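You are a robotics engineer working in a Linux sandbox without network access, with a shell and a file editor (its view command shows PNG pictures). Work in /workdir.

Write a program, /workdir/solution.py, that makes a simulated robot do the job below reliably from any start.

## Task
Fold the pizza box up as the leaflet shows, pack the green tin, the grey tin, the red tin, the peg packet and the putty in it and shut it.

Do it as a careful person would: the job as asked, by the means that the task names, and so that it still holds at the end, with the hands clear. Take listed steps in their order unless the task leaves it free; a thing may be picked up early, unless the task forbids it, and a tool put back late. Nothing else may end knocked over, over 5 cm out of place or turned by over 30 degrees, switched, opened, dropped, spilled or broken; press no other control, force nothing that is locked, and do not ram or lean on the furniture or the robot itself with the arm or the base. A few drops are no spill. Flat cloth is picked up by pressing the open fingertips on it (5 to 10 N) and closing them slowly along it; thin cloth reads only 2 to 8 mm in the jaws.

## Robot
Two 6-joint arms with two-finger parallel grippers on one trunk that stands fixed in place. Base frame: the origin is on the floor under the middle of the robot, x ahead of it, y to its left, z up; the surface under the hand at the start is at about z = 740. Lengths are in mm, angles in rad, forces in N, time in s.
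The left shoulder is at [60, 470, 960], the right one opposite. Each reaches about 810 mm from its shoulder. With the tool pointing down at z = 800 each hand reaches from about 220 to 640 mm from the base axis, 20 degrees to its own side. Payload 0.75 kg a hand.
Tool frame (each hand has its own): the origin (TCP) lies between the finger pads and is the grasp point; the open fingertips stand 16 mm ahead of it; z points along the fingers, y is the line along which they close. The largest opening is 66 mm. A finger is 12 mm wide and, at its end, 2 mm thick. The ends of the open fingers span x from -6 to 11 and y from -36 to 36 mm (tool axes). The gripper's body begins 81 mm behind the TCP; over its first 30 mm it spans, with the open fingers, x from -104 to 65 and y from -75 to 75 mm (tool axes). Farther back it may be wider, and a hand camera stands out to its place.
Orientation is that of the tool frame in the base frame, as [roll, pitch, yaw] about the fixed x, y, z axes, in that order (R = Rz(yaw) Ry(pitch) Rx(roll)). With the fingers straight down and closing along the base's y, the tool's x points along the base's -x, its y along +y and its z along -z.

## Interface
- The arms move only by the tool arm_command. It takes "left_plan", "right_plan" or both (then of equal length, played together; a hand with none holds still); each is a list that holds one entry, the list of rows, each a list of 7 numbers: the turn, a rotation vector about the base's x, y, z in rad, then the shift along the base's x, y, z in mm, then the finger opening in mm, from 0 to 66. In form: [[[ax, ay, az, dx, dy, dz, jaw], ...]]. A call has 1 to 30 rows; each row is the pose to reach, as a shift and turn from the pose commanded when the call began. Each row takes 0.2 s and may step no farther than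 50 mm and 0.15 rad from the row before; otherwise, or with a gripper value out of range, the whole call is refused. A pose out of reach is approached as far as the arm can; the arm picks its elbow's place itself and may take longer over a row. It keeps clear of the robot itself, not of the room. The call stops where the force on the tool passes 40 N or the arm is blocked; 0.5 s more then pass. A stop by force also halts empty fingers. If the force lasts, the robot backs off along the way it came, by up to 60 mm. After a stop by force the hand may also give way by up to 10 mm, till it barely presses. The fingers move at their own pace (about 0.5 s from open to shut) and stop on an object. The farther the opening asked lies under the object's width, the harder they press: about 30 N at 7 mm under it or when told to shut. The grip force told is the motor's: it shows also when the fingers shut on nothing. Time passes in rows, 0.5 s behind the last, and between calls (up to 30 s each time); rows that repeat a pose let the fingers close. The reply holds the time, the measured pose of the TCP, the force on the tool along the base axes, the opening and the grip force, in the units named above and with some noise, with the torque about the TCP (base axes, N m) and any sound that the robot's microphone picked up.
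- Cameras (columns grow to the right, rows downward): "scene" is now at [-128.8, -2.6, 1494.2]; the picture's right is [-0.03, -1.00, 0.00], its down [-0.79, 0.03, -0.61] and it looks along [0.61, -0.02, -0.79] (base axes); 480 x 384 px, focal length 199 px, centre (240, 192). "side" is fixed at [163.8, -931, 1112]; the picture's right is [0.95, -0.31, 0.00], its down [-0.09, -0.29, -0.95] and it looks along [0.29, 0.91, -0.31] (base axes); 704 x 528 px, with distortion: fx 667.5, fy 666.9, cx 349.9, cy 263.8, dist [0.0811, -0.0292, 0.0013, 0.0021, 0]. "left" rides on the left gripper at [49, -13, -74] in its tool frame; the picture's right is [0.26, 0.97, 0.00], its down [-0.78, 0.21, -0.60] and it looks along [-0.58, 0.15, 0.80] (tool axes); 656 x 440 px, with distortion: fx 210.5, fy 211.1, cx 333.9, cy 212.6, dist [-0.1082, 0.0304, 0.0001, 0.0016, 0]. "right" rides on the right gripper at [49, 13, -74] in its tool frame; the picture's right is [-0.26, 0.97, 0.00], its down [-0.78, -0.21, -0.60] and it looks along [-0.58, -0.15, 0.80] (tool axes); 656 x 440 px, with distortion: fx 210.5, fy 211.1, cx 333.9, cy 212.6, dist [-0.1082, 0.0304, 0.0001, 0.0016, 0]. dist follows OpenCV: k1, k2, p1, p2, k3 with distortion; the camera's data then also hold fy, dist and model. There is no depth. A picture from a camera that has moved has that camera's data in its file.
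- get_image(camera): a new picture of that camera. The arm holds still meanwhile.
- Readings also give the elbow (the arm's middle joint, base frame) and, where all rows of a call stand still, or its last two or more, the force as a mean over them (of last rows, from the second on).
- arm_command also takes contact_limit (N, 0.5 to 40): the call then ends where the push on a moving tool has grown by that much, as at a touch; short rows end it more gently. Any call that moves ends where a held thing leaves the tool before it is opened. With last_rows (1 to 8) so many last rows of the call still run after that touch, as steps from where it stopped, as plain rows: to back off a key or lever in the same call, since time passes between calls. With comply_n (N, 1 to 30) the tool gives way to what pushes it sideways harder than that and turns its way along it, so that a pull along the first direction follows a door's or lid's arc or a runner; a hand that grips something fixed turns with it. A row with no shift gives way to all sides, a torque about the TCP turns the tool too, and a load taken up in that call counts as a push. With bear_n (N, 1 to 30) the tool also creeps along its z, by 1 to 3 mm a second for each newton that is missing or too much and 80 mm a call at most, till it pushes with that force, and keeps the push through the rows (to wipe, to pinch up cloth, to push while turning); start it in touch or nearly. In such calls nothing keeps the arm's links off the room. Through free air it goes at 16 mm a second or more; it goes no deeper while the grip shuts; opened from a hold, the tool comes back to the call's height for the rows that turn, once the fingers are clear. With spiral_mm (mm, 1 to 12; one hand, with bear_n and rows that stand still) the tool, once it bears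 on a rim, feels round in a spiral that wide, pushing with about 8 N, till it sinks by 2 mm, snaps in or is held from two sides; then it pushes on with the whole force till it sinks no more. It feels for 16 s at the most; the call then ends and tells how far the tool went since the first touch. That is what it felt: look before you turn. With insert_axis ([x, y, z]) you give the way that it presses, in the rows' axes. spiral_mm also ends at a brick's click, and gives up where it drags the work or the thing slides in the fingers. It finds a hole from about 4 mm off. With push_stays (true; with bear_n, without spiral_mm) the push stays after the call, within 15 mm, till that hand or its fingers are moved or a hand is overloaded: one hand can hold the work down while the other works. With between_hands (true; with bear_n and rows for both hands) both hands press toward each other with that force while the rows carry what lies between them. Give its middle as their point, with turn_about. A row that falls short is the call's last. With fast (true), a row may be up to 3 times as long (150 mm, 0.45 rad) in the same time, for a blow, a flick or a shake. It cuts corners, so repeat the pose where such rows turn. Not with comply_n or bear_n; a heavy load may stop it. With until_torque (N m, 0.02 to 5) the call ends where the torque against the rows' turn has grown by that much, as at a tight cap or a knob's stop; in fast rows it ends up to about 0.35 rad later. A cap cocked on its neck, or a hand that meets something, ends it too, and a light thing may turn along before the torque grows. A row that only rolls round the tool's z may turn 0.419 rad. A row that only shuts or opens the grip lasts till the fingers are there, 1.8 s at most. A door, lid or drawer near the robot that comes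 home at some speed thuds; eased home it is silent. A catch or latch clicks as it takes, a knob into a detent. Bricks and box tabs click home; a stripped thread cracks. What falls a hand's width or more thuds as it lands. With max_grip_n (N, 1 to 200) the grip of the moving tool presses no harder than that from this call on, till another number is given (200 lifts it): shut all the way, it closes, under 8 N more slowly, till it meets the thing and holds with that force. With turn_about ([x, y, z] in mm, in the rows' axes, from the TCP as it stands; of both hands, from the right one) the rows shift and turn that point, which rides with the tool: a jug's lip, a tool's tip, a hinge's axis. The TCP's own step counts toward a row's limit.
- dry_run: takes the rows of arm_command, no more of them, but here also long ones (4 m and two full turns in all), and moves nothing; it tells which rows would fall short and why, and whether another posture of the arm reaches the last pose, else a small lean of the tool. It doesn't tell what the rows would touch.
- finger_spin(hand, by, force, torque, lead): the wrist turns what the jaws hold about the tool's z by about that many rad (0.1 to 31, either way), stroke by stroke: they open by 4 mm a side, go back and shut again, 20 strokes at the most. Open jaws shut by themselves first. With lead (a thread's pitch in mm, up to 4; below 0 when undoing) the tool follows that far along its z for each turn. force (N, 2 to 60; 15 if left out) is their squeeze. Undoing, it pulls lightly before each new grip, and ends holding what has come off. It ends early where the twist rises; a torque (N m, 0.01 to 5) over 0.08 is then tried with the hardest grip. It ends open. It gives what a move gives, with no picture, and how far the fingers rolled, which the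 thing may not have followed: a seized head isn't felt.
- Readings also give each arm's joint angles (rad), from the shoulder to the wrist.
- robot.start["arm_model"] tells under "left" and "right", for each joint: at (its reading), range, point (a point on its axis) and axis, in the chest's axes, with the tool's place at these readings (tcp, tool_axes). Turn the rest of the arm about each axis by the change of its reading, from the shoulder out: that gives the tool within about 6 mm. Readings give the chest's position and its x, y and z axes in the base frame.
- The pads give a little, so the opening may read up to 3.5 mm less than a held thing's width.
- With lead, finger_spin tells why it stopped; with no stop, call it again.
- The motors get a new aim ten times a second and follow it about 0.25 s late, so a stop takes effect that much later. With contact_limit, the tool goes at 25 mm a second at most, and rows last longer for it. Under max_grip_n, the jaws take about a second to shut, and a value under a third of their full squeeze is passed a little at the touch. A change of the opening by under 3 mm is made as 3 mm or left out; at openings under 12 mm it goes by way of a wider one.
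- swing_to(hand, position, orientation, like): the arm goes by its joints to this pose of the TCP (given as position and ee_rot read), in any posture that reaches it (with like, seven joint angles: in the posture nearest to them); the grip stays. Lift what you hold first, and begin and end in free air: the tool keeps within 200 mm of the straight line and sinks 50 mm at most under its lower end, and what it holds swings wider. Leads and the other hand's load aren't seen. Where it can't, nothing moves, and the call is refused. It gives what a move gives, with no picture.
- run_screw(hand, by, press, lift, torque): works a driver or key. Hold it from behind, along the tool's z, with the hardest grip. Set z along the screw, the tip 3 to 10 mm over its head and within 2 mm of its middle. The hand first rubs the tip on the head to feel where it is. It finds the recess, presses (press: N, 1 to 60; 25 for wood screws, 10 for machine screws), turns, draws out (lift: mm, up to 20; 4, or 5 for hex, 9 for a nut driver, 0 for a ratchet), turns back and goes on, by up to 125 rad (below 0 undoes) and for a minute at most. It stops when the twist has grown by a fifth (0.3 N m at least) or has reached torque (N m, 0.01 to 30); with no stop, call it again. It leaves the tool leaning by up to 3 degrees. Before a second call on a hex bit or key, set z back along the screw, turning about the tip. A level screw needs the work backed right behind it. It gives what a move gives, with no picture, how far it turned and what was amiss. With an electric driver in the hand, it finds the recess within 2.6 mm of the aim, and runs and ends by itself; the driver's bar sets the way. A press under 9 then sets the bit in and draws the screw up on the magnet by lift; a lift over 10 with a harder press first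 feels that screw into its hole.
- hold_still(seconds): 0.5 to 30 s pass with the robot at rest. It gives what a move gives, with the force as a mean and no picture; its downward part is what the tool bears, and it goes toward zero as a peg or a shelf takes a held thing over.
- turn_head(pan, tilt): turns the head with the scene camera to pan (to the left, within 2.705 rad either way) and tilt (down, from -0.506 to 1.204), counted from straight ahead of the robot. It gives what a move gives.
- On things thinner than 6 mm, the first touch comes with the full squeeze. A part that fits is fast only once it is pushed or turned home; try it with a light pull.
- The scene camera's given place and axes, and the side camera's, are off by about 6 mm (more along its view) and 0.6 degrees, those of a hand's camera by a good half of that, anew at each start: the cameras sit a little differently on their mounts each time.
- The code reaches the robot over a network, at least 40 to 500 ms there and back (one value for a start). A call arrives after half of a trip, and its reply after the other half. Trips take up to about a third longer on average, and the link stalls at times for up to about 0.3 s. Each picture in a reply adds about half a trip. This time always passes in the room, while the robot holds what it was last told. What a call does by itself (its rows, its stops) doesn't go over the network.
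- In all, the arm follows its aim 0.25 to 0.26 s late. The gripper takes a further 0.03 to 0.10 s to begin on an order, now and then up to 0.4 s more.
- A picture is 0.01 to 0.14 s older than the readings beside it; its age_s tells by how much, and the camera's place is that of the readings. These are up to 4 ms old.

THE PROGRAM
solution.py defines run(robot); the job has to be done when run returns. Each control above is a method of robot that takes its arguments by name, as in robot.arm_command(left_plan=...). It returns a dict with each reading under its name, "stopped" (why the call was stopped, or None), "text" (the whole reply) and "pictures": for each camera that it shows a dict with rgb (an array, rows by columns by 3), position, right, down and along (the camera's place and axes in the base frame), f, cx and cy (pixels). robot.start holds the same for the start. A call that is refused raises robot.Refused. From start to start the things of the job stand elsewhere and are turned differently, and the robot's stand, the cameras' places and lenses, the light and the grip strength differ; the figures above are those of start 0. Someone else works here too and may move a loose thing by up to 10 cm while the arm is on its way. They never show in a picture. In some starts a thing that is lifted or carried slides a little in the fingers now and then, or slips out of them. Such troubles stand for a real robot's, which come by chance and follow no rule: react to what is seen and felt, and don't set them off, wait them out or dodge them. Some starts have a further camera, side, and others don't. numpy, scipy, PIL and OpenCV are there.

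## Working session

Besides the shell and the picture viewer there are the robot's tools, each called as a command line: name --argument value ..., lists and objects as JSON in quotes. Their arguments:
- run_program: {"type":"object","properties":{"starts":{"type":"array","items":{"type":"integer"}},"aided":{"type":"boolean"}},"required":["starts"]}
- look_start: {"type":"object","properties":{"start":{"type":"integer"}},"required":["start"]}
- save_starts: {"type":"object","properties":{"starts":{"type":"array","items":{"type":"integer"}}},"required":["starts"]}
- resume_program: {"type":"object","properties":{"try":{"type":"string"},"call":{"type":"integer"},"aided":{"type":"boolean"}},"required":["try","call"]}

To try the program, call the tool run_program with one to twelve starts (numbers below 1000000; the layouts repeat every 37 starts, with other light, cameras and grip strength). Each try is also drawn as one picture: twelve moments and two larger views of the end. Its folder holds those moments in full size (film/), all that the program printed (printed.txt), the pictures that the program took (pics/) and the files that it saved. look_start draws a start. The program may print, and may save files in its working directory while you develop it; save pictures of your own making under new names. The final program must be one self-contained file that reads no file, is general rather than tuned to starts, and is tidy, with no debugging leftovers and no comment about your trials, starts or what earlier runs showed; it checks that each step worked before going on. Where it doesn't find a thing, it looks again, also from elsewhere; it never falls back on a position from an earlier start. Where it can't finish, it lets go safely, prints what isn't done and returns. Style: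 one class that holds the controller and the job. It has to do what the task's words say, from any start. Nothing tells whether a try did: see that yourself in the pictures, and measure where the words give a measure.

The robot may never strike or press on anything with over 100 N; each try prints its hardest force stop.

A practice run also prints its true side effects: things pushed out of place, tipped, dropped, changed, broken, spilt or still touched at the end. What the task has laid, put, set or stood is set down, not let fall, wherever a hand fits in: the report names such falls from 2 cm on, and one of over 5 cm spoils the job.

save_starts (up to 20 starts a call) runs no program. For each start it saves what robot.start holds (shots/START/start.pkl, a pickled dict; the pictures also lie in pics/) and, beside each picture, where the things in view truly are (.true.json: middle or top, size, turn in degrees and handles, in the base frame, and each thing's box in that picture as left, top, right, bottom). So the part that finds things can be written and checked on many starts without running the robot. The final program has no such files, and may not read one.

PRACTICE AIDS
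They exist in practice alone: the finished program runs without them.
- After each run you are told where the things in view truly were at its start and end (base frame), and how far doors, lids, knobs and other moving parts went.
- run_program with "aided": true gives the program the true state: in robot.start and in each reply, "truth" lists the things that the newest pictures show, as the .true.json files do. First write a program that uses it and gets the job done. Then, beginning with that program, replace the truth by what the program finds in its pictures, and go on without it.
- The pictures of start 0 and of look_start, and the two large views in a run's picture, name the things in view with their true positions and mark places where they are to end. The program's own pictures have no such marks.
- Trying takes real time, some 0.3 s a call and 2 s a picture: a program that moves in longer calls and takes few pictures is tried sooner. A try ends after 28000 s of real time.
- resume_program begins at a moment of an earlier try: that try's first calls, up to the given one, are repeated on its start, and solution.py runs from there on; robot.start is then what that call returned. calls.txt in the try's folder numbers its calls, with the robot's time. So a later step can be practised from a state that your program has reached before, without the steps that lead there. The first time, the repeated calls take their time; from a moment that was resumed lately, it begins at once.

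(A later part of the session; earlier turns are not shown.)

run_program --starts '[37,17,14,18,41,42,44,46,48,53]' --aided true

```text
start 37: the program ran to its end; ended at 1126 s after 421 calls; force stops 2, the hardest at 40 N; side effects: none; picture: runs/064_start37/film.png
truly, at the start (base frame, mm): pizza box middle [353.0, -59.0, 741.0], turned -172.0 degrees; green tin middle [560.0, 147.0, 752.0], turned 104.0 degrees; pizza box inside top [353.0, -61.0, 743.0], turned -172.0 degrees; grey tin middle [652.0, 121.0, 752.0], turned -80.0 degrees; red tin middle [567.0, -24.0, 752.0], turned -116.0 degrees; peg packet middle [599.0, -389.0, 749.0], turned 126.0 degrees; putty middle [553.0, -154.0, 750.0], turned -105.0 degrees; pizza box back wall middle [369.0, -182.0, 741.0], turned to -0.0 degrees (shut 90.0, open 0.0); pizza box lid middle [384.0, -299.0, 741.0], turned to 0.0 degrees (shut 90.0, open 0.0); pizza box wall top middle [333.0, 92.0, 741.0], turned to -0.0 degrees (shut 90.0, open 0.0); pizza box front wall middle [336.0, 63.0, 741.0], turned to -0.0 degrees (shut 90.0, open 0.0); pizza box inner wall middle [329.0, 122.0, 741.0], turned to -0.0 degrees (shut 90.0, open 0.0); pizza box right back ear middle [252.0, -196.0, 741.0], turned to 0.0 degrees (shut 90.0, open 0.0); pizza box right lid wing middle [278.0, -316.0, 741.0], turned to 0.0 degrees (shut 90.0, open 0.0); pizza box left front ear middle [454.0, 78.0, 741.0], turned to -0.0 degrees (shut 90.0, open 0.0); pizza box left lid wing middle [492.0, -288.0, 741.0], turned to 0.0 degrees (shut 90.0, open 0.0)
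truly, at the end (base frame, mm): pizza box middle [348.0, -8.0, 741.0], turned -180.0 degrees; green tin middle [348.0, 35.0, 755.0], turned -165.0 degrees; pizza box inside top [348.0, -10.0, 743.0], turned -180.0 degrees; grey tin middle [399.0, 9.0, 755.0], turned -82.0 degrees; red tin middle [289.0, 11.0, 755.0], turned -146.0 degrees; peg packet middle [312.0, -48.0, 752.0], turned -89.0 degrees; putty middle [383.0, -48.0, 753.0], turned -89.0 degrees; pizza box wall top middle [348.0, 85.0, 795.0], turned to 84.7 degrees (shut 90.0, open 0.0); pizza box left front ear middle [410.0, 86.0, 768.0], turned to 89.6 degrees (shut 90.0, open 0.0); pizza box front wall middle [348.0, 89.0, 768.0], turned to 89.5 degrees (shut 90.0, open 0.0); pizza box inner wall middle [348.0, 82.0, 769.0], turned to 94.5 degrees (shut 90.0, open 0.0); pizza box lid flap middle [348.0, 77.0, 770.0], turned to 86.7 degrees (shut 90.0, open 0.0); pizza box right front ear middle [285.0, 85.0, 768.0], turned to 89.6 degrees (shut 90.0, open 0.0); pizza box lid middle [348.0, -15.0, 793.0], turned to 93.1 degrees (shut 90.0, open 0.0); pizza box left lid wing middle [436.0, -11.0, 772.0], turned to 88.8 degrees (shut 90.0, open 0.0); pizza box left side middle [440.0, -7.0, 768.0], turned to 89.6 degrees (shut 90.0, open 0.0)
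truly, parts that move: pizza box back wall turns from 90 (shut) to 0 (open) degrees: -0 at the start, -0.8 to 90.5 on the way, 87.6 at the end; pizza box lid turns from 90 (shut) to 0 (open) degrees: 0 at the start, -6.6 to 93.1 on the way, 93.1 at the end; pizza box wall top turns from 90 (shut) to 0 (open) degrees: -0 at the start, -0 to 89.6 on the way, 84.7 at the end; pizza box front wall turns from 90 (shut) to 0 (open) degrees: -0 at the start, -0 to 90.6 on the way, 89.5 at the end; pizza box inner wall turns from 90 (shut) to 0 (open) degrees: -0 at the start, -0 to 111.1 on the way, 94.5 at the end; pizza box right back ear turns from 90 (shut) to 0 (open) degrees: 0 at the start, -17.6 to 149.2 on the way, 89.5 at the end; pizza box right lid wing turns from 90 (shut) to 0 (open) degrees: 0 at the start, 0 to 150.9 on the way, 89.9 at the end; pizza box left front ear turns from 90 (shut) to 0 (open) degrees: -0 at the start, -21.9 to 150.1 on the way, 89.6 at the end

start 17: the program ran to its end; ended at 971 s after 394 calls; force stops 2, the hardest at 40 N; side effects: none; picture: runs/064_start17/film.png
truly, at the start (base frame, mm): pizza box middle [358.0, -39.0, 741.0], turned -179.0 degrees; green tin middle [574.0, 63.0, 752.0], turned 6.0 degrees; pizza box inside top [358.0, -41.0, 743.0], turned -179.0 degrees; grey tin middle [562.0, -160.0, 752.0], turned 89.0 degrees; red tin middle [600.0, 165.0, 752.0], turned 110.0 degrees; peg packet middle [591.0, -55.0, 749.0], turned -96.0 degrees; putty middle [576.0, -321.0, 750.0], turned 152.0 degrees; pizza box back wall middle [361.0, -163.0, 741.0], turned to -0.0 degrees (shut 90.0, open 0.0); pizza box lid middle [363.0, -281.0, 741.0], turned to 0.0 degrees (shut 90.0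, open 0.0); pizza box left back ear middle [479.0, -159.0, 741.0], turned to 0.0 degrees (shut 90.0, open 0.0); model hull middle [385.0, 630.0, 776.0], turned -90.0 degrees; pizza box right back ear middle [243.0, -165.0, 741.0], turned to 0.0 degrees (shut 90.0, open 0.0); pizza box left lid wing middle [471.0, -282.0, 741.0], turned to 0.0 degrees (shut 90.0, open 0.0); pizza box right lid wing middle [256.0, -287.0, 741.0], turned to 0.0 degrees (shut 90.0, open 0.0); pizza box left side middle [476.0, -37.0, 741.0], turned to 0.0 degrees (shut 90.0, open 0.0); mast tower middle [507.0, 680.0, 771.0], turned -90.0 degrees
truly, at the end (base frame, mm): pizza box middle [346.0, -6.0, 741.0], turned -179.0 degrees; green tin middle [398.0, 25.0, 755.0], turned 66.0 degrees; pizza box inside top [346.0, -8.0, 743.0], turned -179.0 degrees; grey tin middle [289.0, 11.0, 755.0], turned -151.0 degrees; red tin middle [345.0, 26.0, 755.0], turned 171.0 degrees; peg packet middle [382.0, -47.0, 752.0], turned -89.0 degrees; putty middle [306.0, -48.0, 753.0], turned -148.0 degrees; pizza box wall top middle [345.0, 87.0, 795.0], turned to 87.4 degrees (shut 90.0, open 0.0); pizza box left front ear middle [407.0, 88.0, 768.0], turned to 89.6 degrees (shut 90.0, open 0.0); pizza box front wall middle [345.0, 90.0, 768.0], turned to 89.5 degrees (shut 90.0, open 0.0); pizza box inner wall middle [345.0, 83.0, 769.0], turned to 91.8 degrees (shut 90.0, open 0.0); pizza box lid flap middle [345.0, 79.0, 768.0], turned to 86.2 degrees (shut 90.0, open 0.0); pizza box right front ear middle [282.0, 86.0, 768.0], turned to 89.6 degrees (shut 90.0, open 0.0); pizza box lid middle [346.0, -14.0, 792.0], turned to 93.6 degrees (shut 90.0, open 0.0); pizza box left lid wing middle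 [433.0, -10.0, 771.0], turned to 88.9 degrees (shut 90.0, open 0.0); pizza box left side middle [437.0, -6.0, 768.0], turned to 89.5 degrees (shut 90.0, open 0.0)
truly, parts that move: pizza box back wall turns from 90 (shut) to 0 (open) degrees: -0 at the start, -0.4 to 90.5 on the way, 87.7 at the end; pizza box lid turns from 90 (shut) to 0 (open) degrees: 0 at the start, -3.3 to 93.6 on the way, 93.6 at the end; pizza box left back ear turns from 90 (shut) to 0 (open) degrees: 0 at the start, -23.6 to 150.3 on the way, 89.5 at the end; pizza box right back ear turns from 90 (shut) to 0 (open) degrees: 0 at the start, -22.7 to 149.7 on the way, 89.5 at the end; pizza box left lid wing turns from 90 (shut) to 0 (open) degrees: 0 at the start, 0 to 152 on the way, 88.9 at the end; pizza box right lid wing turns from 90 (shut) to 0 (open) degrees: 0 at the start, -0.1 to 148.8 on the way, 88.9 at the end; pizza box left side turns from 90 (shut) to 0 (open) degrees: 0 at the start, 0 to 144.8 on the way, 89.5 at the end; pizza box front wall turns from 90 (shut) to 0 (open) degrees: -0 at the start, -0 to 90.6 on the way, 89.5 at the end

start 14: the program ran to its end; ended at 976 s after 392 calls; force stops 1, the hardest at 40 N; side effects: none; picture: runs/064_start14/film.png
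truly, at the start (base frame, mm): pizza box middle [378.0, 170.0, 741.0], turned 163.0 degrees; green tin middle [574.0, 114.0, 752.0], turned 24.0 degrees; pizza box inside top [378.0, 169.0, 743.0], turned 163.0 degrees; grey tin middle [693.0, 249.0, 752.0], turned 9.0 degrees; red tin middle [511.0, -119.0, 752.0], turned 59.0 degrees; peg packet middle [537.0, -22.0, 749.0], turned 119.0 degrees; putty middle [579.0, -140.0, 750.0], turned -73.0 degrees; pizza box front wall middle [415.0, 288.0, 741.0], turned to -0.0 degrees (shut 90.0, open 0.0); pizza box right side middle [266.0, 206.0, 741.0], turned to 0.0 degrees (shut 90.0, open 0.0); pizza box left side middle [491.0, 135.0, 741.0], turned to 0.0 degrees (shut 90.0, open 0.0); pizza box wall top middle [424.0, 316.0, 741.0], turned to 0.0 degrees (shut 90.0, open 0.0); pizza box back wall middle [342.0, 53.0, 741.0], turned to -0.0 degrees (shut 90.0, open 0.0); pizza box right front ear middle [302.0, 322.0, 741.0], turned to -0.0 degrees (shut 90.0, open 0.0); pizza box left front ear middle [528.0, 252.0, 741.0], turned to -0.0 degrees (shut 90.0, open 0.0); pizza box inner wall middle [433.0, 344.0, 741.0], turned to 0.0 degrees (shut 90.0, open 0.0); pizza box right back ear middle [229.0, 89.0, 741.0], turned to 0.0 degrees (shut 90.0, open 0.0)
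truly, at the end (base frame, mm): pizza box middle [347.0, -12.0, 741.0], turned -180.0 degrees; green tin middle [347.0, 30.0, 755.0], turned 115.0 degrees; pizza box inside top [347.0, -13.0, 743.0], turned -180.0 degrees; grey tin middle [400.0, 17.0, 755.0], turned 39.0 degrees; red tin middle [289.0, 6.0, 755.0], turned 90.0 degrees; peg packet middle [381.0, -51.0, 752.0], turned 91.0 degrees; putty middle [311.0, -58.0, 753.0], turned 90.0 degrees; pizza box wall top middle [346.0, 82.0, 795.0], turned to 87.0 degrees (shut 90.0, open 0.0); pizza box left front ear middle [409.0, 82.0, 768.0], turned to 89.6 degrees (shut 90.0, open 0.0); pizza box front wall middle [346.0, 85.0, 768.0], turned to 89.5 degrees (shut 90.0, open 0.0); pizza box inner wall middle [346.0, 78.0, 769.0], turned to 92.2 degrees (shut 90.0, open 0.0); pizza box lid flap middle [346.0, 74.0, 766.0], turned to 88.2 degrees (shut 90.0, open 0.0); pizza box right front ear middle [284.0, 81.0, 768.0], turned to 89.6 degrees (shut 90.0, open 0.0); pizza box lid middle [347.0, -17.0, 791.0], turned to 92.0 degrees (shut 90.0, open 0.0); pizza box left lid wing middle [434.0, -14.0, 770.0], turned to 89.3 degrees (shut 90.0, open 0.0); pizza box left side middle [438.0, -11.0, 768.0], turned to 89.8 degrees (shut 90.0, open 0.0)
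truly, parts that move: pizza box front wall turns from 90 (shut) to 0 (open) degrees: -0 at the start, -0 to 90.5 on the way, 89.5 at the end; pizza box right side turns from 90 (shut) to 0 (open) degrees: 0 at the start, 0 to 143 on the way, 89.2 at the end; pizza box left side turns from 90 (shut) to 0 (open) degrees: 0 at the start, 0 to 146.2 on the way, 89.8 at the end; pizza box wall top turns from 90 (shut) to 0 (open) degrees: 0 at the start, 0 to 96.8 on the way, 87 at the end; pizza box back wall turns from 90 (shut) to 0 (open) degrees: -0 at the start, -0.7 to 90.5 on the way, 90 at the end; pizza box right front ear turns from 90 (shut) to 0 (open) degrees: -0 at the start, -18.7 to 149.9 on the way, 89.6 at the end; pizza box left front ear turns from 90 (shut) to 0 (open) degrees: -0 at the start, -27.7 to 150.3 on the way, 89.6 at the end; pizza box inner wall turns from 90 (shut) to 0 (open) degrees: 0 at the start, 0 to 111.5 on the way, 92.2 at the end

start 18: the program ran to its end; ended at 886 s after 364 calls; force stops 0; side effects: none; picture: runs/064_start18/film.png
truly, at the start (base frame, mm): pizza box middle [298.0, 91.0, 741.0], turned -159.0 degrees; green tin middle [562.0, 50.0, 752.0], turned 53.0 degrees; pizza box inside top [299.0, 89.0, 743.0], turned -159.0 degrees; grey tin middle [532.0, 220.0, 752.0], turned 174.0 degrees; red tin middle [496.0, 105.0, 752.0], turned -44.0 degrees; peg packet middle [554.0, -25.0, 749.0], turned -9.0 degrees; putty middle [571.0, -157.0, 750.0], turned 65.0 degrees; pizza box left front ear middle [366.0, 247.0, 741.0], turned to -0.0 degrees (shut 90.0, open 0.0); pizza box left side middle [409.0, 133.0, 741.0], turned to 0.0 degrees (shut 90.0, open 0.0); pizza box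 lid middle [383.0, -135.0, 741.0], turned to 0.0 degrees (shut 90.0, open 0.0); pizza box right lid wing middle [283.0, -176.0, 741.0], turned to 0.0 degrees (shut 90.0, open 0.0); pizza box back wall middle [342.0, -24.0, 741.0], turned to -0.0 degrees (shut 90.0, open 0.0); pizza box front wall middle [255.0, 206.0, 741.0], turned to -0.0 degrees (shut 90.0, open 0.0); pizza box wall top middle [244.0, 234.0, 741.0], turned to -0.0 degrees (shut 90.0, open 0.0); pizza box right back ear middle [231.0, -65.0, 741.0], turned to 0.0 degrees (shut 90.0, open 0.0); pizza box inner wall middle [234.0, 262.0, 741.0], turned to -0.0 degrees (shut 90.0, open 0.0)
truly, at the end (base frame, mm): pizza box middle [347.0, -8.0, 741.0], turned -179.0 degrees; green tin middle [399.0, 24.0, 755.0], turned 114.0 degrees; pizza box inside top [347.0, -10.0, 743.0], turned -179.0 degrees; grey tin middle [295.0, 10.0, 755.0], turned -155.0 degrees; red tin middle [347.0, 13.0, 755.0], turned -74.0 degrees; peg packet middle [381.0, -48.0, 752.0], turned -89.0 degrees; putty middle [310.0, -51.0, 753.0], turned -88.0 degrees; pizza box wall top middle [345.0, 85.0, 795.0], turned to 86.9 degrees (shut 90.0, open 0.0); pizza box left front ear middle [408.0, 86.0, 768.0], turned to 89.6 degrees (shut 90.0, open 0.0); pizza box front wall middle [345.0, 88.0, 768.0], turned to 89.5 degrees (shut 90.0, open 0.0); pizza box lid flap middle [346.0, 77.0, 770.0], turned to 86.7 degrees (shut 90.0, open 0.0); pizza box inner wall middle [346.0, 81.0, 769.0], turned to 92.3 degrees (shut 90.0, open 0.0); pizza box lid middle [347.0, -15.0, 793.0], turned to 93.0 degrees (shut 90.0, open 0.0); pizza box left lid wing middle [434.0, -11.0, 772.0], turned to 88.8 degrees (shut 90.0, open 0.0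); pizza box left side middle [439.0, -7.0, 768.0], turned to 89.6 degrees (shut 90.0, open 0.0); pizza box right lid wing middle [260.0, -14.0, 772.0], turned to 89.3 degrees (shut 90.0, open 0.0)
truly, parts that move: pizza box left front ear turns from 90 (shut) to 0 (open) degrees: -0 at the start, -25.9 to 149.6 on the way, 89.6 at the end; pizza box left side turns from 90 (shut) to 0 (open) degrees: 0 at the start, 0 to 145.6 on the way, 89.6 at the end; pizza box lid turns from 90 (shut) to 0 (open) degrees: 0 at the start, -7.7 to 93 on the way, 93 at the end; pizza box right lid wing turns from 90 (shut) to 0 (open) degrees: 0 at the start, 0 to 151.5 on the way, 89.3 at the end; pizza box back wall turns from 90 (shut) to 0 (open) degrees: -0 at the start, -1.3 to 90.5 on the way, 87.7 at the end; pizza box front wall turns from 90 (shut) to 0 (open) degrees: -0 at the start, -0 to 90.5 on the way, 89.5 at the end; pizza box wall top turns from 90 (shut) to 0 (open) degrees: -0 at the start, -0 to 93.7 on the way, 86.9 at the end; pizza box right back ear turns from 90 (shut) to 0 (open) degrees: 0 at the start, -19.6 to 150.3 on the way, 89.5 at the end

start 41: the program ran to its end; ended at 925 s after 363 calls; force stops 0; side effects: none; picture: runs/064_start41/film.png
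truly, at the start (base frame, mm): pizza box middle [295.0, 18.0, 741.0], turned 172.0 degrees; green tin middle [514.0, 68.0, 752.0], turned 66.0 degrees; pizza box inside top [295.0, 16.0, 743.0], turned 172.0 degrees; grey tin middle [646.0, 242.0, 752.0], turned 155.0 degrees; red tin middle [486.0, 257.0, 752.0], turned -126.0 degrees; peg packet middle [548.0, 182.0, 749.0], turned -147.0 degrees; putty middle [513.0, -231.0, 750.0], turned -104.0 degrees; pizza box inner wall middle [320.0, 199.0, 741.0], turned to -0.0 degrees (shut 90.0, open 0.0); pizza box wall top middle [316.0, 170.0, 741.0], turned to -0.0 degrees (shut 90.0, open 0.0); pizza box back wall middle [278.0, -104.0, 741.0], turned to -0.0 degrees (shut 90.0, open 0.0); pizza box left back ear middle [395.0, -120.0, 741.0], turned to 0.0 degrees (shut 90.0, open 0.0); pizza box front wall middle [312.0, 140.0, 741.0], turned to -0.0 degrees (shut 90.0, open 0.0); pizza box left front ear middle [429.0, 123.0, 741.0], turned to -0.0 degrees (shut 90.0, open 0.0); pizza box left side middle [412.0, 1.0, 741.0], turned to 0.0 degrees (shut 90.0, open 0.0); pizza box lid middle [262.0, -221.0, 741.0], turned to 0.0 degrees (shut 90.0, open 0.0); pizza box left lid wing middle [368.0, -240.0, 741.0], turned to 0.0 degrees (shut 90.0, open 0.0)
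truly, at the end (base frame, mm): pizza box middle [340.0, -10.0, 741.0], turned -180.0 degrees; green tin middle [338.0, 40.0, 755.0], turned -172.0 degrees; pizza box inside top [340.0, -12.0, 743.0], turned -180.0 degrees; grey tin middle [393.0, 8.0, 755.0], turned 155.0 degrees; red tin middle [283.0, 9.0, 755.0], turned -156.0 degrees; peg packet middle [302.0, -52.0, 752.0], turned 150.0 degrees; putty middle [374.0, -51.0, 753.0], turned -60.0 degrees; pizza box wall top middle [339.0, 84.0, 795.0], turned to 86.1 degrees (shut 90.0, open 0.0); pizza box left front ear middle [401.0, 84.0, 768.0], turned to 89.6 degrees (shut 90.0, open 0.0); pizza box front wall middle [339.0, 87.0, 768.0], turned to 89.5 degrees (shut 90.0, open 0.0); pizza box inner wall middle [339.0, 80.0, 769.0], turned to 93.1 degrees (shut 90.0, open 0.0); pizza box lid flap middle [339.0, 75.0, 770.0], turned to 86.7 degrees (shut 90.0, open 0.0); pizza box right front ear middle [277.0, 83.0, 768.0], turned to 89.6 degrees (shut 90.0, open 0.0); pizza box lid middle [340.0, -17.0, 793.0], turned to 93.1 degrees (shut 90.0, open 0.0); pizza box left lid wing middle [427.0, -13.0, 772.0], turned to 89.3 degrees (shut 90.0, open 0.0); pizza box left side middle [431.0, -9.0, 768.0], turned to 89.7 degrees (shut 90.0, open 0.0)
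truly, parts that move: pizza box inner wall turns from 90 (shut) to 0 (open) degrees: -0 at the start, -0 to 111.5 on the way, 93.1 at the end; pizza box wall top turns from 90 (shut) to 0 (open) degrees: -0 at the start, -0.1 to 96 on the way, 86.1 at the end; pizza box back wall turns from 90 (shut) to 0 (open) degrees: -0 at the start, -1 to 90.5 on the way, 87.7 at the end; pizza box left back ear turns from 90 (shut) to 0 (open) degrees: 0 at the start, -23.7 to 149.4 on the way, 89.5 at the end; pizza box front wall turns from 90 (shut) to 0 (open) degrees: -0 at the start, -0 to 90.6 on the way, 89.5 at the end; pizza box left front ear turns from 90 (shut) to 0 (open) degrees: -0 at the start, -23.8 to 149.6 on the way, 89.6 at the end; pizza box left side turns from 90 (shut) to 0 (open) degrees: 0 at the start, 0 to 144.9 on the way, 89.7 at the end; pizza box lid turns from 90 (shut) to 0 (open) degrees: 0 at the start, -5.7 to 93.1 on the way, 93.1 at the end

start 42: the program ran to its end; ended at 917 s after 380 calls; force stops 0; side effects: none; picture: runs/064_start42/film.png
truly, at the start (base frame, mm): pizza box middle [297.0, -53.0, 741.0], turned 179.0 degrees; green tin middle [491.0, 86.0, 752.0], turned 91.0 degrees; pizza box inside top [297.0, -55.0, 743.0], turned 179.0 degrees; grey tin middle [627.0, 190.0, 752.0], turned -134.0 degrees; red tin middle [566.0, -123.0, 752.0], turned 94.0 degrees; peg packet middle [510.0, 6.0, 749.0], turned -11.0 degrees; putty middle [506.0, -205.0, 750.0], turned 70.0 degrees; pizza box wall top middle [301.0, 100.0, 741.0], turned to -0.0 degrees (shut 90.0, open 0.0); pizza box front wall middle [300.0, 70.0, 741.0], turned to -0.0 degrees (shut 90.0, open 0.0); pizza box inner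 wall middle [301.0, 129.0, 741.0], turned to -0.0 degrees (shut 90.0, open 0.0); pizza box left front ear middle [418.0, 66.0, 741.0], turned to -0.0 degrees (shut 90.0, open 0.0); pizza box right front ear middle [182.0, 72.0, 741.0], turned to -0.0 degrees (shut 90.0, open 0.0); pizza box left side middle [415.0, -56.0, 741.0], turned to 0.0 degrees (shut 90.0, open 0.0); pizza box right side middle [179.0, -50.0, 741.0], turned to 0.0 degrees (shut 90.0, open 0.0); pizza box back wall middle [294.0, -176.0, 741.0], turned to -0.0 degrees (shut 90.0, open 0.0); pizza box right back ear middle [176.0, -173.0, 741.0], turned to 0.0 degrees (shut 90.0, open 0.0)
truly, at the end (base frame, mm): pizza box middle [342.0, -7.0, 741.0], turned -180.0 degrees; green tin middle [344.0, 36.0, 755.0], turned 32.0 degrees; pizza box inside top [342.0, -8.0, 743.0], turned -180.0 degrees; grey tin middle [394.0, 12.0, 755.0], turned -135.0 degrees; red tin middle [288.0, 11.0, 755.0], turned -85.0 degrees; peg packet middle [379.0, -47.0, 752.0], turned -91.0 degrees; putty middle [309.0, -52.0, 753.0], turned -89.0 degrees; pizza box wall top middle [341.0, 87.0, 795.0], turned to 87.4 degrees (shut 90.0, open 0.0); pizza box left front ear middle [404.0, 87.0, 768.0], turned to 89.6 degrees (shut 90.0, open 0.0); pizza box lid flap middle [342.0, 78.0, 774.0], turned to 87.7 degrees (shut 90.0, open 0.0); pizza box front wall middle [341.0, 90.0, 768.0], turned to 89.5 degrees (shut 90.0, open 0.0); pizza box inner wall middle [342.0, 83.0, 769.0], turned to 91.8 degrees (shut 90.0, open 0.0); pizza box right front ear middle [279.0, 86.0, 768.0], turned to 89.6 degrees (shut 90.0, open 0.0); pizza box lid middle [342.0, -14.0, 795.0], turned to 92.0 degrees (shut 90.0, open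 0.0); pizza box left lid wing middle [430.0, -10.0, 774.0], turned to 88.3 degrees (shut 90.0, open 0.0); pizza box left side middle [434.0, -6.0, 768.0], turned to 89.6 degrees (shut 90.0, open 0.0)
truly, parts that move: pizza box wall top turns from 90 (shut) to 0 (open) degrees: -0 at the start, -0 to 97 on the way, 87.4 at the end; pizza box front wall turns from 90 (shut) to 0 (open) degrees: -0 at the start, -0 to 90.6 on the way, 89.5 at the end; pizza box inner wall turns from 90 (shut) to 0 (open) degrees: -0 at the start, -1.3 to 107.8 on the way, 91.8 at the end; pizza box left front ear turns from 90 (shut) to 0 (open) degrees: -0 at the start, -29.1 to 149.9 on the way, 89.6 at the end; pizza box right front ear turns from 90 (shut) to 0 (open) degrees: -0 at the start, -21.2 to 149.9 on the way, 89.6 at the end; pizza box left side turns from 90 (shut) to 0 (open) degrees: 0 at the start, 0 to 147.2 on the way, 89.6 at the end; pizza box right side turns from 90 (shut) to 0 (open) degrees: 0 at the start, 0 to 143.8 on the way, 89.8 at the end; pizza box back wall turns from 90 (shut) to 0 (open) degrees: -0 at the start, -1 to 90.5 on the way, 87.6 at the end

start 44: the program ran to its end; ended at 995 s after 369 calls; force stops 0; side effects: none; picture: runs/064_start44/film.png
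truly, at the start (base frame, mm): pizza box middle [335.0, -114.0, 741.0], turned -164.0 degrees; green tin middle [472.0, 126.0, 752.0], turned 83.0 degrees; pizza box inside top [335.0, -115.0, 743.0], turned -164.0 degrees; grey tin middle [440.0, 195.0, 752.0], turned -41.0 degrees; red tin middle [584.0, 170.0, 752.0], turned -30.0 degrees; peg packet middle [549.0, 28.0, 749.0], turned 167.0 degrees; putty middle [557.0, -185.0, 750.0], turned 41.0 degrees; pizza box right side middle [221.0, -146.0, 741.0], turned to 0.0 degrees (shut 90.0, open 0.0); pizza box back wall middle [368.0, -232.0, 741.0], turned to -0.0 degrees (shut 90.0, open 0.0); pizza box left side middle [448.0, -82.0, 741.0], turned to 0.0 degrees (shut 90.0, open 0.0); pizza box front wall middle [301.0, 5.0, 741.0], turned to -0.0 degrees (shut 90.0, open 0.0); pizza box right back ear middle [254.0, -264.0, 741.0], turned to 0.0 degrees (shut 90.0, open 0.0); pizza box wall top middle [293.0, 34.0, 741.0], turned to -0.0 degrees (shut 90.0, open 0.0); pizza box left back ear middle [482.0, -200.0, 741.0], turned to 0.0 degrees (shut 90.0, open 0.0); pizza box left front ear middle [415.0, 36.0, 741.0], turned to -0.0 degrees (shut 90.0, open 0.0); pizza box inner wall middle [285.0, 62.0, 741.0], turned to -0.0 degrees (shut 90.0, open 0.0)
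truly, at the end (base frame, mm): pizza box middle [342.0, -5.0, 741.0], turned -179.0 degrees; green tin middle [341.0, 38.0, 755.0], turned -157.0 degrees; pizza box inside top [342.0, -7.0, 743.0], turned -179.0 degrees; grey tin middle [393.0, 15.0, 755.0], turned 169.0 degrees; red tin middle [287.0, 13.0, 755.0], turned 150.0 degrees; peg packet middle [377.0, -46.0, 752.0], turned 90.0 degrees; putty middle [303.0, -46.0, 753.0], turned -150.0 degrees; pizza box wall top middle [341.0, 88.0, 795.0], turned to 86.7 degrees (shut 90.0, open 0.0); pizza box left front ear middle [403.0, 89.0, 768.0], turned to 89.6 degrees (shut 90.0, open 0.0); pizza box lid flap middle [341.0, 80.0, 771.0], turned to 87.1 degrees (shut 90.0, open 0.0); pizza box front wall middle [341.0, 92.0, 768.0], turned to 89.5 degrees (shut 90.0, open 0.0); pizza box inner wall middle [341.0, 84.0, 769.0], turned to 92.5 degrees (shut 90.0, open 0.0); pizza box lid middle [342.0, -12.0, 794.0], turned to 92.6 degrees (shut 90.0, open 0.0); pizza box left lid wing middle [429.0, -8.0, 773.0], turned to 89.2 degrees (shut 90.0, open 0.0); pizza box left side middle [433.0, -4.0, 768.0], turned to 89.8 degrees (shut 90.0, open 0.0); pizza box right lid wing middle [255.0, -10.0, 773.0], turned to 89.7 degrees (shut 90.0, open 0.0)
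truly, parts that move: pizza box right side turns from 90 (shut) to 0 (open) degrees: 0 at the start, 0 to 142.9 on the way, 89.6 at the end; pizza box back wall turns from 90 (shut) to 0 (open) degrees: -0 at the start, -0.4 to 90.5 on the way, 87.6 at the end; pizza box left side turns from 90 (shut) to 0 (open) degrees: 0 at the start, 0 to 143.9 on the way, 89.8 at the end; pizza box front wall turns from 90 (shut) to 0 (open) degrees: -0 at the start, -0 to 90.7 on the way, 89.5 at the end; pizza box right back ear turns from 90 (shut) to 0 (open) degrees: 0 at the start, -18.4 to 149.5 on the way, 89.5 at the end; pizza box wall top turns from 90 (shut) to 0 (open) degrees: -0 at the start, -0 to 96.6 on the way, 86.7 at the end; pizza box left back ear turns from 90 (shut) to 0 (open) degrees: 0 at the start, -21.1 to 149.5 on the way, 89.5 at the end; pizza box left front ear turns from 90 (shut) to 0 (open) degrees: -0 at the start, -21.1 to 149.1 on the way, 89.6 at the end

start 46: the program ran to its end; ended at 986 s after 369 calls; force stops 0; side effects: none; picture: runs/064_start46/film.png
truly, at the start (base frame, mm): pizza box middle [310.0, 101.0, 741.0], turned -175.0 degrees; green tin middle [512.0, 183.0, 752.0], turned 125.0 degrees; pizza box inside top [310.0, 100.0, 743.0], turned -175.0 degrees; grey tin middle [507.0, -121.0, 752.0], turned -156.0 degrees; red tin middle [677.0, 233.0, 752.0], turned 61.0 degrees; peg packet middle [526.0, -18.0, 749.0], turned -45.0 degrees; putty middle [495.0, -277.0, 750.0], turned 32.0 degrees; pizza box left front ear middle [417.0, 233.0, 741.0], turned to -0.0 degrees (shut 90.0, open 0.0); pizza box left side middle [427.0, 111.0, 741.0], turned to 0.0 degrees (shut 90.0, open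 0.0); pizza box front wall middle [300.0, 224.0, 741.0], turned to -0.0 degrees (shut 90.0, open 0.0); pizza box wall top middle [297.0, 254.0, 741.0], turned to -0.0 degrees (shut 90.0, open 0.0); pizza box inner wall middle [295.0, 283.0, 741.0], turned to 0.0 degrees (shut 90.0, open 0.0); pizza box lid middle [329.0, -139.0, 741.0], turned to 0.0 degrees (shut 90.0, open 0.0); pizza box back wall middle [320.0, -22.0, 741.0], turned to -0.0 degrees (shut 90.0, open 0.0); pizza box left lid wing middle [437.0, -134.0, 741.0], turned to 0.0 degrees (shut 90.0, open 0.0); pizza box left back ear middle [437.0, -11.0, 741.0], turned to 0.0 degrees (shut 90.0, open 0.0)
truly, at the end (base frame, mm): pizza box middle [347.0, -11.0, 741.0], turned -179.0 degrees; green tin middle [344.0, 16.0, 755.0], turned 96.0 degrees; pizza box inside top [347.0, -13.0, 743.0], turned -179.0 degrees; grey tin middle [399.0, 8.0, 755.0], turned -155.0 degrees; red tin middle [293.0, 4.0, 755.0], turned -88.0 degrees; peg packet middle [384.0, -52.0, 752.0], turned -88.0 degrees; putty middle [309.0, -53.0, 753.0], turned -89.0 degrees; pizza box wall top middle [346.0, 82.0, 795.0], turned to 88.0 degrees (shut 90.0, open 0.0); pizza box left front ear middle [408.0, 83.0, 768.0], turned to 89.6 degrees (shut 90.0, open 0.0); pizza box front wall middle [346.0, 86.0, 768.0], turned to 89.5 degrees (shut 90.0, open 0.0); pizza box lid flap middle [346.0, 74.0, 771.0], turned to 87.0 degrees (shut 90.0, open 0.0); pizza box inner wall middle [346.0, 78.0, 769.0], turned to 91.2 degrees (shut 90.0, open 0.0); pizza box lid middle [347.0, -18.0, 794.0], turned to 92.7 degrees (shut 90.0, open 0.0); pizza box left lid wing middle [434.0, -14.0, 773.0], turned to 89.2 degrees (shut 90.0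, open 0.0); pizza box left side middle [438.0, -10.0, 768.0], turned to 89.6 degrees (shut 90.0, open 0.0); pizza box right lid wing middle [260.0, -16.0, 773.0], turned to 90.1 degrees (shut 90.0, open 0.0)
truly, parts that move: pizza box left front ear turns from 90 (shut) to 0 (open) degrees: -0 at the start, -26.4 to 149.8 on the way, 89.6 at the end; pizza box left side turns from 90 (shut) to 0 (open) degrees: 0 at the start, 0 to 145.8 on the way, 89.6 at the end; pizza box front wall turns from 90 (shut) to 0 (open) degrees: -0 at the start, -0 to 90.5 on the way, 89.5 at the end; pizza box wall top turns from 90 (shut) to 0 (open) degrees: -0 at the start, -0 to 96.7 on the way, 88 at the end; pizza box inner wall turns from 90 (shut) to 0 (open) degrees: 0 at the start, 0 to 111.1 on the way, 91.2 at the end; pizza box lid turns from 90 (shut) to 0 (open) degrees: 0 at the start, -6.3 to 92.7 on the way, 92.7 at the end; pizza box back wall turns from 90 (shut) to 0 (open) degrees: -0 at the start, -0.7 to 90.5 on the way, 87.6 at the end; pizza box left lid wing turns from 90 (shut) to 0 (open) degrees: 0 at the start, -0.3 to 152.2 on the way, 89.2 at the end

start 48: the program ran to its end; ended at 610 s after 255 calls; force stops 3, the hardest at 40 N; side effects: none; picture: runs/064_start48/film.png
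truly, at the start (base frame, mm): pizza box middle [328.0, 127.0, 741.0], turned 165.0 degrees; green tin middle [499.0, 35.0, 752.0], turned 11.0 degrees; pizza box inside top [327.0, 126.0, 743.0], turned 165.0 degrees; grey tin middle [699.0, 255.0, 752.0], turned -141.0 degrees; red tin middle [552.0, 82.0, 752.0], turned -176.0 degrees; peg packet middle [603.0, 234.0, 749.0], turned 98.0 degrees; putty middle [473.0, -82.0, 750.0], turned 82.0 degrees; anchor locker middle [507.0, 420.0, 747.0], turned -90.0 degrees; small gun middle [445.0, 446.0, 747.0], turned -90.0 degrees; small gun middle [395.0, 446.0, 747.0], turned -90.0 degrees; pizza box inner wall middle [375.0, 304.0, 741.0], turned to -0.0 degrees (shut 90.0, open 0.0); radome middle [507.0, 475.0, 751.0], turned -90.0 degrees; pizza box wall top middle [368.0, 275.0, 741.0], turned to -0.0 degrees (shut 90.0, open 0.0); small gun middle [345.0, 446.0, 747.0], turned -90.0 degrees; pizza box left front ear middle [474.0, 215.0, 741.0], turned to -0.0 degrees (shut 90.0, open 0.0); pizza box front wall middle [360.0, 246.0, 741.0], turned to -0.0 degrees (shut 90.0, open 0.0)
truly, at the end (base frame, mm): pizza box middle [397.0, -34.0, 741.0], turned -180.0 degrees; green tin middle [568.0, 95.0, 752.0], turned 42.0 degrees; pizza box inside top [397.0, -36.0, 743.0], turned -180.0 degrees; grey tin middle [699.0, 255.0, 752.0], turned -141.0 degrees; red tin middle [567.0, 171.0, 752.0], turned -117.0 degrees; peg packet middle [603.0, 234.0, 749.0], turned 98.0 degrees; putty middle [571.0, -214.0, 750.0], turned 60.0 degrees; pizza box inner wall middle [397.0, 69.0, 797.0], turned to 63.1 degrees (shut 90.0, open 0.0); pizza box wall top middle [397.0, 95.0, 787.0], turned to 48.6 degrees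 (shut 90.0, open 0.0); pizza box front wall middle [397.0, 79.0, 763.0], turned to 51.9 degrees (shut 90.0, open 0.0); pizza box left front ear middle [460.0, 60.0, 769.0], turned to 88.6 degrees (shut 90.0, open 0.0); pizza box right front ear middle [332.0, 60.0, 770.0], turned to 88.9 degrees (shut 90.0, open 0.0); pizza box left side middle [489.0, -34.0, 768.0], turned to 87.3 degrees (shut 90.0, open 0.0); pizza box right side middle [303.0, -34.0, 768.0], turned to 85.6 degrees (shut 90.0, open 0.0); pizza box back wall middle [397.0, -157.0, 741.0], turned to -0.0 degrees (shut 90.0, open 0.0); pizza box left back ear middle [496.0, -156.0, 768.0], turned to -12.3 degrees (shut 90.0, open 0.0)
truly, parts that move: pizza box inner wall turns from 90 (shut) to 0 (open) degrees: -0 at the start, -1.5 to 109.8 on the way, 63.1 at the end; pizza box wall top turns from 90 (shut) to 0 (open) degrees: -0 at the start, -0 to 96.9 on the way, 48.6 at the end; pizza box left front ear turns from 90 (shut) to 0 (open) degrees: -0 at the start, -27.7 to 149.3 on the way, 88.6 at the end; pizza box front wall turns from 90 (shut) to 0 (open) degrees: -0 at the start, -0 to 90.6 on the way, 51.9 at the end; pizza box lid turns from 90 (shut) to 0 (open) degrees: 0 at the start, 0 to 0 on the way, 0 at the end; pizza box left lid wing turns from 90 (shut) to 0 (open) degrees: 0 at the start, 0 to 0.2 on the way, 0.2 at the end; pizza box back wall turns from 90 (shut) to 0 (open) degrees: -0 at the start, -0 to 0.2 on the way, -0 at the end; pizza box right front ear turns from 90 (shut) to 0 (open) degrees: -0 at the start, -19.7 to 149.8 on the way, 88.9 at the end

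start 53: the program ran to its end; ended at 963 s after 412 calls; force stops 0; side effects: none; picture: runs/064_start53/film.png
truly, at the start (base frame, mm): pizza box middle [343.0, -145.0, 741.0], turned -174.0 degrees; green tin middle [596.0, 126.0, 752.0], turned -126.0 degrees; pizza box inside top [343.0, -146.0, 743.0], turned -174.0 degrees; grey tin middle [570.0, -59.0, 752.0], turned -84.0 degrees; red tin middle [450.0, 110.0, 752.0], turned -9.0 degrees; peg packet middle [562.0, -138.0, 749.0], turned -131.0 degrees; putty middle [554.0, 9.0, 750.0], turned -139.0 degrees; pizza box left side middle [461.0, -133.0, 741.0], turned to 0.0 degrees (shut 90.0, open 0.0); pizza box back wall middle [355.0, -267.0, 741.0], turned to -0.0 degrees (shut 90.0, open 0.0); pizza box left back ear middle [473.0, -255.0, 741.0], turned to 0.0 degrees (shut 90.0, open 0.0); pizza box front wall middle [331.0, -22.0, 741.0], turned to -0.0 degrees (shut 90.0, open 0.0); pizza box right side middle [225.0, -156.0, 741.0], turned to 0.0 degrees (shut 90.0, open 0.0); pizza box left front ear middle [448.0, -11.0, 741.0], turned to -0.0 degrees (shut 90.0, open 0.0); pizza box inner wall middle [325.0, 37.0, 741.0], turned to -0.0 degrees (shut 90.0, open 0.0); pizza box wall top middle [328.0, 8.0, 741.0], turned to -0.0 degrees (shut 90.0, open 0.0); pizza box right back ear middle [238.0, -278.0, 741.0], turned to 0.0 degrees (shut 90.0, open 0.0)
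truly, at the end (base frame, mm): pizza box middle [343.0, -5.0, 741.0], turned -179.0 degrees; green tin middle [345.0, 34.0, 755.0], turned -36.0 degrees; pizza box inside top [343.0, -7.0, 743.0], turned -179.0 degrees; grey tin middle [289.0, 13.0, 755.0], turned -56.0 degrees; red tin middle [397.0, 11.0, 755.0], turned -6.0 degrees; peg packet middle [379.0, -47.0, 752.0], turned -88.0 degrees; putty middle [309.0, -55.0, 753.0], turned 91.0 degrees; pizza box wall top middle [342.0, 88.0, 795.0], turned to 90.4 degrees (shut 90.0, open 0.0); pizza box left front ear middle [404.0, 89.0, 768.0], turned to 89.6 degrees (shut 90.0, open 0.0); pizza box lid flap middle [342.0, 80.0, 773.0], turned to 87.4 degrees (shut 90.0, open 0.0); pizza box front wall middle [342.0, 92.0, 768.0], turned to 89.5 degrees (shut 90.0, open 0.0); pizza box inner wall middle [342.0, 85.0, 768.0], turned to 88.8 degrees (shut 90.0, open 0.0); pizza box right front ear middle [280.0, 87.0, 768.0], turned to 89.6 degrees (shut 90.0, open 0.0); pizza box lid middle [344.0, -12.0, 795.0], turned to 92.3 degrees (shut 90.0, open 0.0); pizza box left lid wing middle [431.0, -7.0, 774.0], turned to 88.6 degrees (shut 90.0, open 0.0); pizza box left side middle [435.0, -4.0, 768.0], turned to 89.6 degrees (shut 90.0, open 0.0)
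truly, parts that move: pizza box left side turns from 90 (shut) to 0 (open) degrees: 0 at the start, 0 to 145.4 on the way, 89.6 at the end; pizza box back wall turns from 90 (shut) to 0 (open) degrees: -0 at the start, -0.9 to 90.5 on the way, 87.6 at the end; pizza box left back ear turns from 90 (shut) to 0 (open) degrees: 0 at the start, -25.2 to 149.8 on the way, 89.5 at the end; pizza box front wall turns from 90 (shut) to 0 (open) degrees: -0 at the start, -0 to 90.6 on the way, 89.5 at the end; pizza box right side turns from 90 (shut) to 0 (open) degrees: 0 at the start, 0 to 144 on the way, 90.2 at the end; pizza box left front ear turns from 90 (shut) to 0 (open) degrees: -0 at the start, -25.3 to 150.8 on the way, 89.6 at the end; pizza box inner wall turns from 90 (shut) to 0 (open) degrees: -0 at the start, -0 to 110.7 on the way, 88.8 at the end; pizza box wall top turns from 90 (shut) to 0 (open) degrees: -0 at the start, -0 to 96.9 on the way, 90.4 at the end
```

```bash
cd /workdir && ./s 064 | head -150
```

```text
== /workdir/runs/064_start14
  !! call 108 stopped: stopped in row 7 (left hand): the force on the tool passed its limit at 40 N (the readings are from after the stop); the comman
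Trouble with the far side: the fingertip slid off the far side
FINISHED
real 1437
== /workdir/runs/064_start17
  !! call 74 stopped: stopped in row 8 (left hand): the force on the tool passed its limit at 40 N (the readings are from after the stop); the command
Trouble with the far side: the fingertip slid off the far side
  !! call 88 stopped: stopped in row 8 (left hand): the force on the tool passed its limit at 40 N (the readings are from after the stop); the command
Trouble with the far side: the fingertip slid off the far side
Trouble with the near wing: the near wing stands at only 88 degrees
FINISHED
real 1500
== /workdir/runs/064_start18
FINISHED
real 1308
== /workdir/runs/064_start37
  !! call 86 stopped: stopped in row 8 (left hand): the force on the tool passed its limit at 40 N (the readings are from after the stop); the command
Trouble with the far side: the fingertip slid off the far side
  !! call 100 stopped: stopped in row 7 (left hand): the force on the tool passed its limit at 40 N (the readings are from after the stop); the comman
Trouble with the far side: the fingertip slid off the far side
Trouble with the near side: the fingertip slid off the near side
FINISHED
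real 1593
== /workdir/runs/064_start41
FINISHED
real 1340
== /workdir/runs/064_start42
FINISHED
real 1415
== /workdir/runs/064_start44
FINISHED
real 1487
== /workdir/runs/064_start46
FINISHED
real 1411
== /workdir/runs/064_start48
  !! call 90 stopped: stopped in row 8 (left hand): the force on the tool passed its limit at 40 N (the readings are from after the stop); the command
Trouble with the far side: the fingertip slid off the far side
Trouble with the front wall: the inner wall isn't between the fingers
Trouble with the front wall: the front stands at only 54 degrees
Trouble with the front wall: the inner wall isn't between the fingers
Trouble with the front wall: the inner wall isn't between the fingers
  !! call 240 stopped: stopped in row 20 (left hand): the force on the tool passed its limit at 40 N (the readings are from after the stop); the comma
Trouble with the front wall: stopped in row 20 (left hand): the force on the tool passed its limit at 40 N (the readings are from after the stop); the
  !! call 249 stopped: stopped in row 20 (left hand): the force on the tool passed its limit at 40 N (the readings are from after the stop); the comma
Trouble with the front wall: stopped in row 20 (left hand): the force on the tool passed its limit at 40 N (the readings are from after the stop); the
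FAILED 6 the front wall
real 923
== /workdir/runs/064_start53
Trouble with the front wall: the inner wall isn't between the fingers
  !! call 389 stopped: stopped in row 8 (left hand): the held thing left the tool; the commanded pose is now the measured one
FINISHED
real 1429
```

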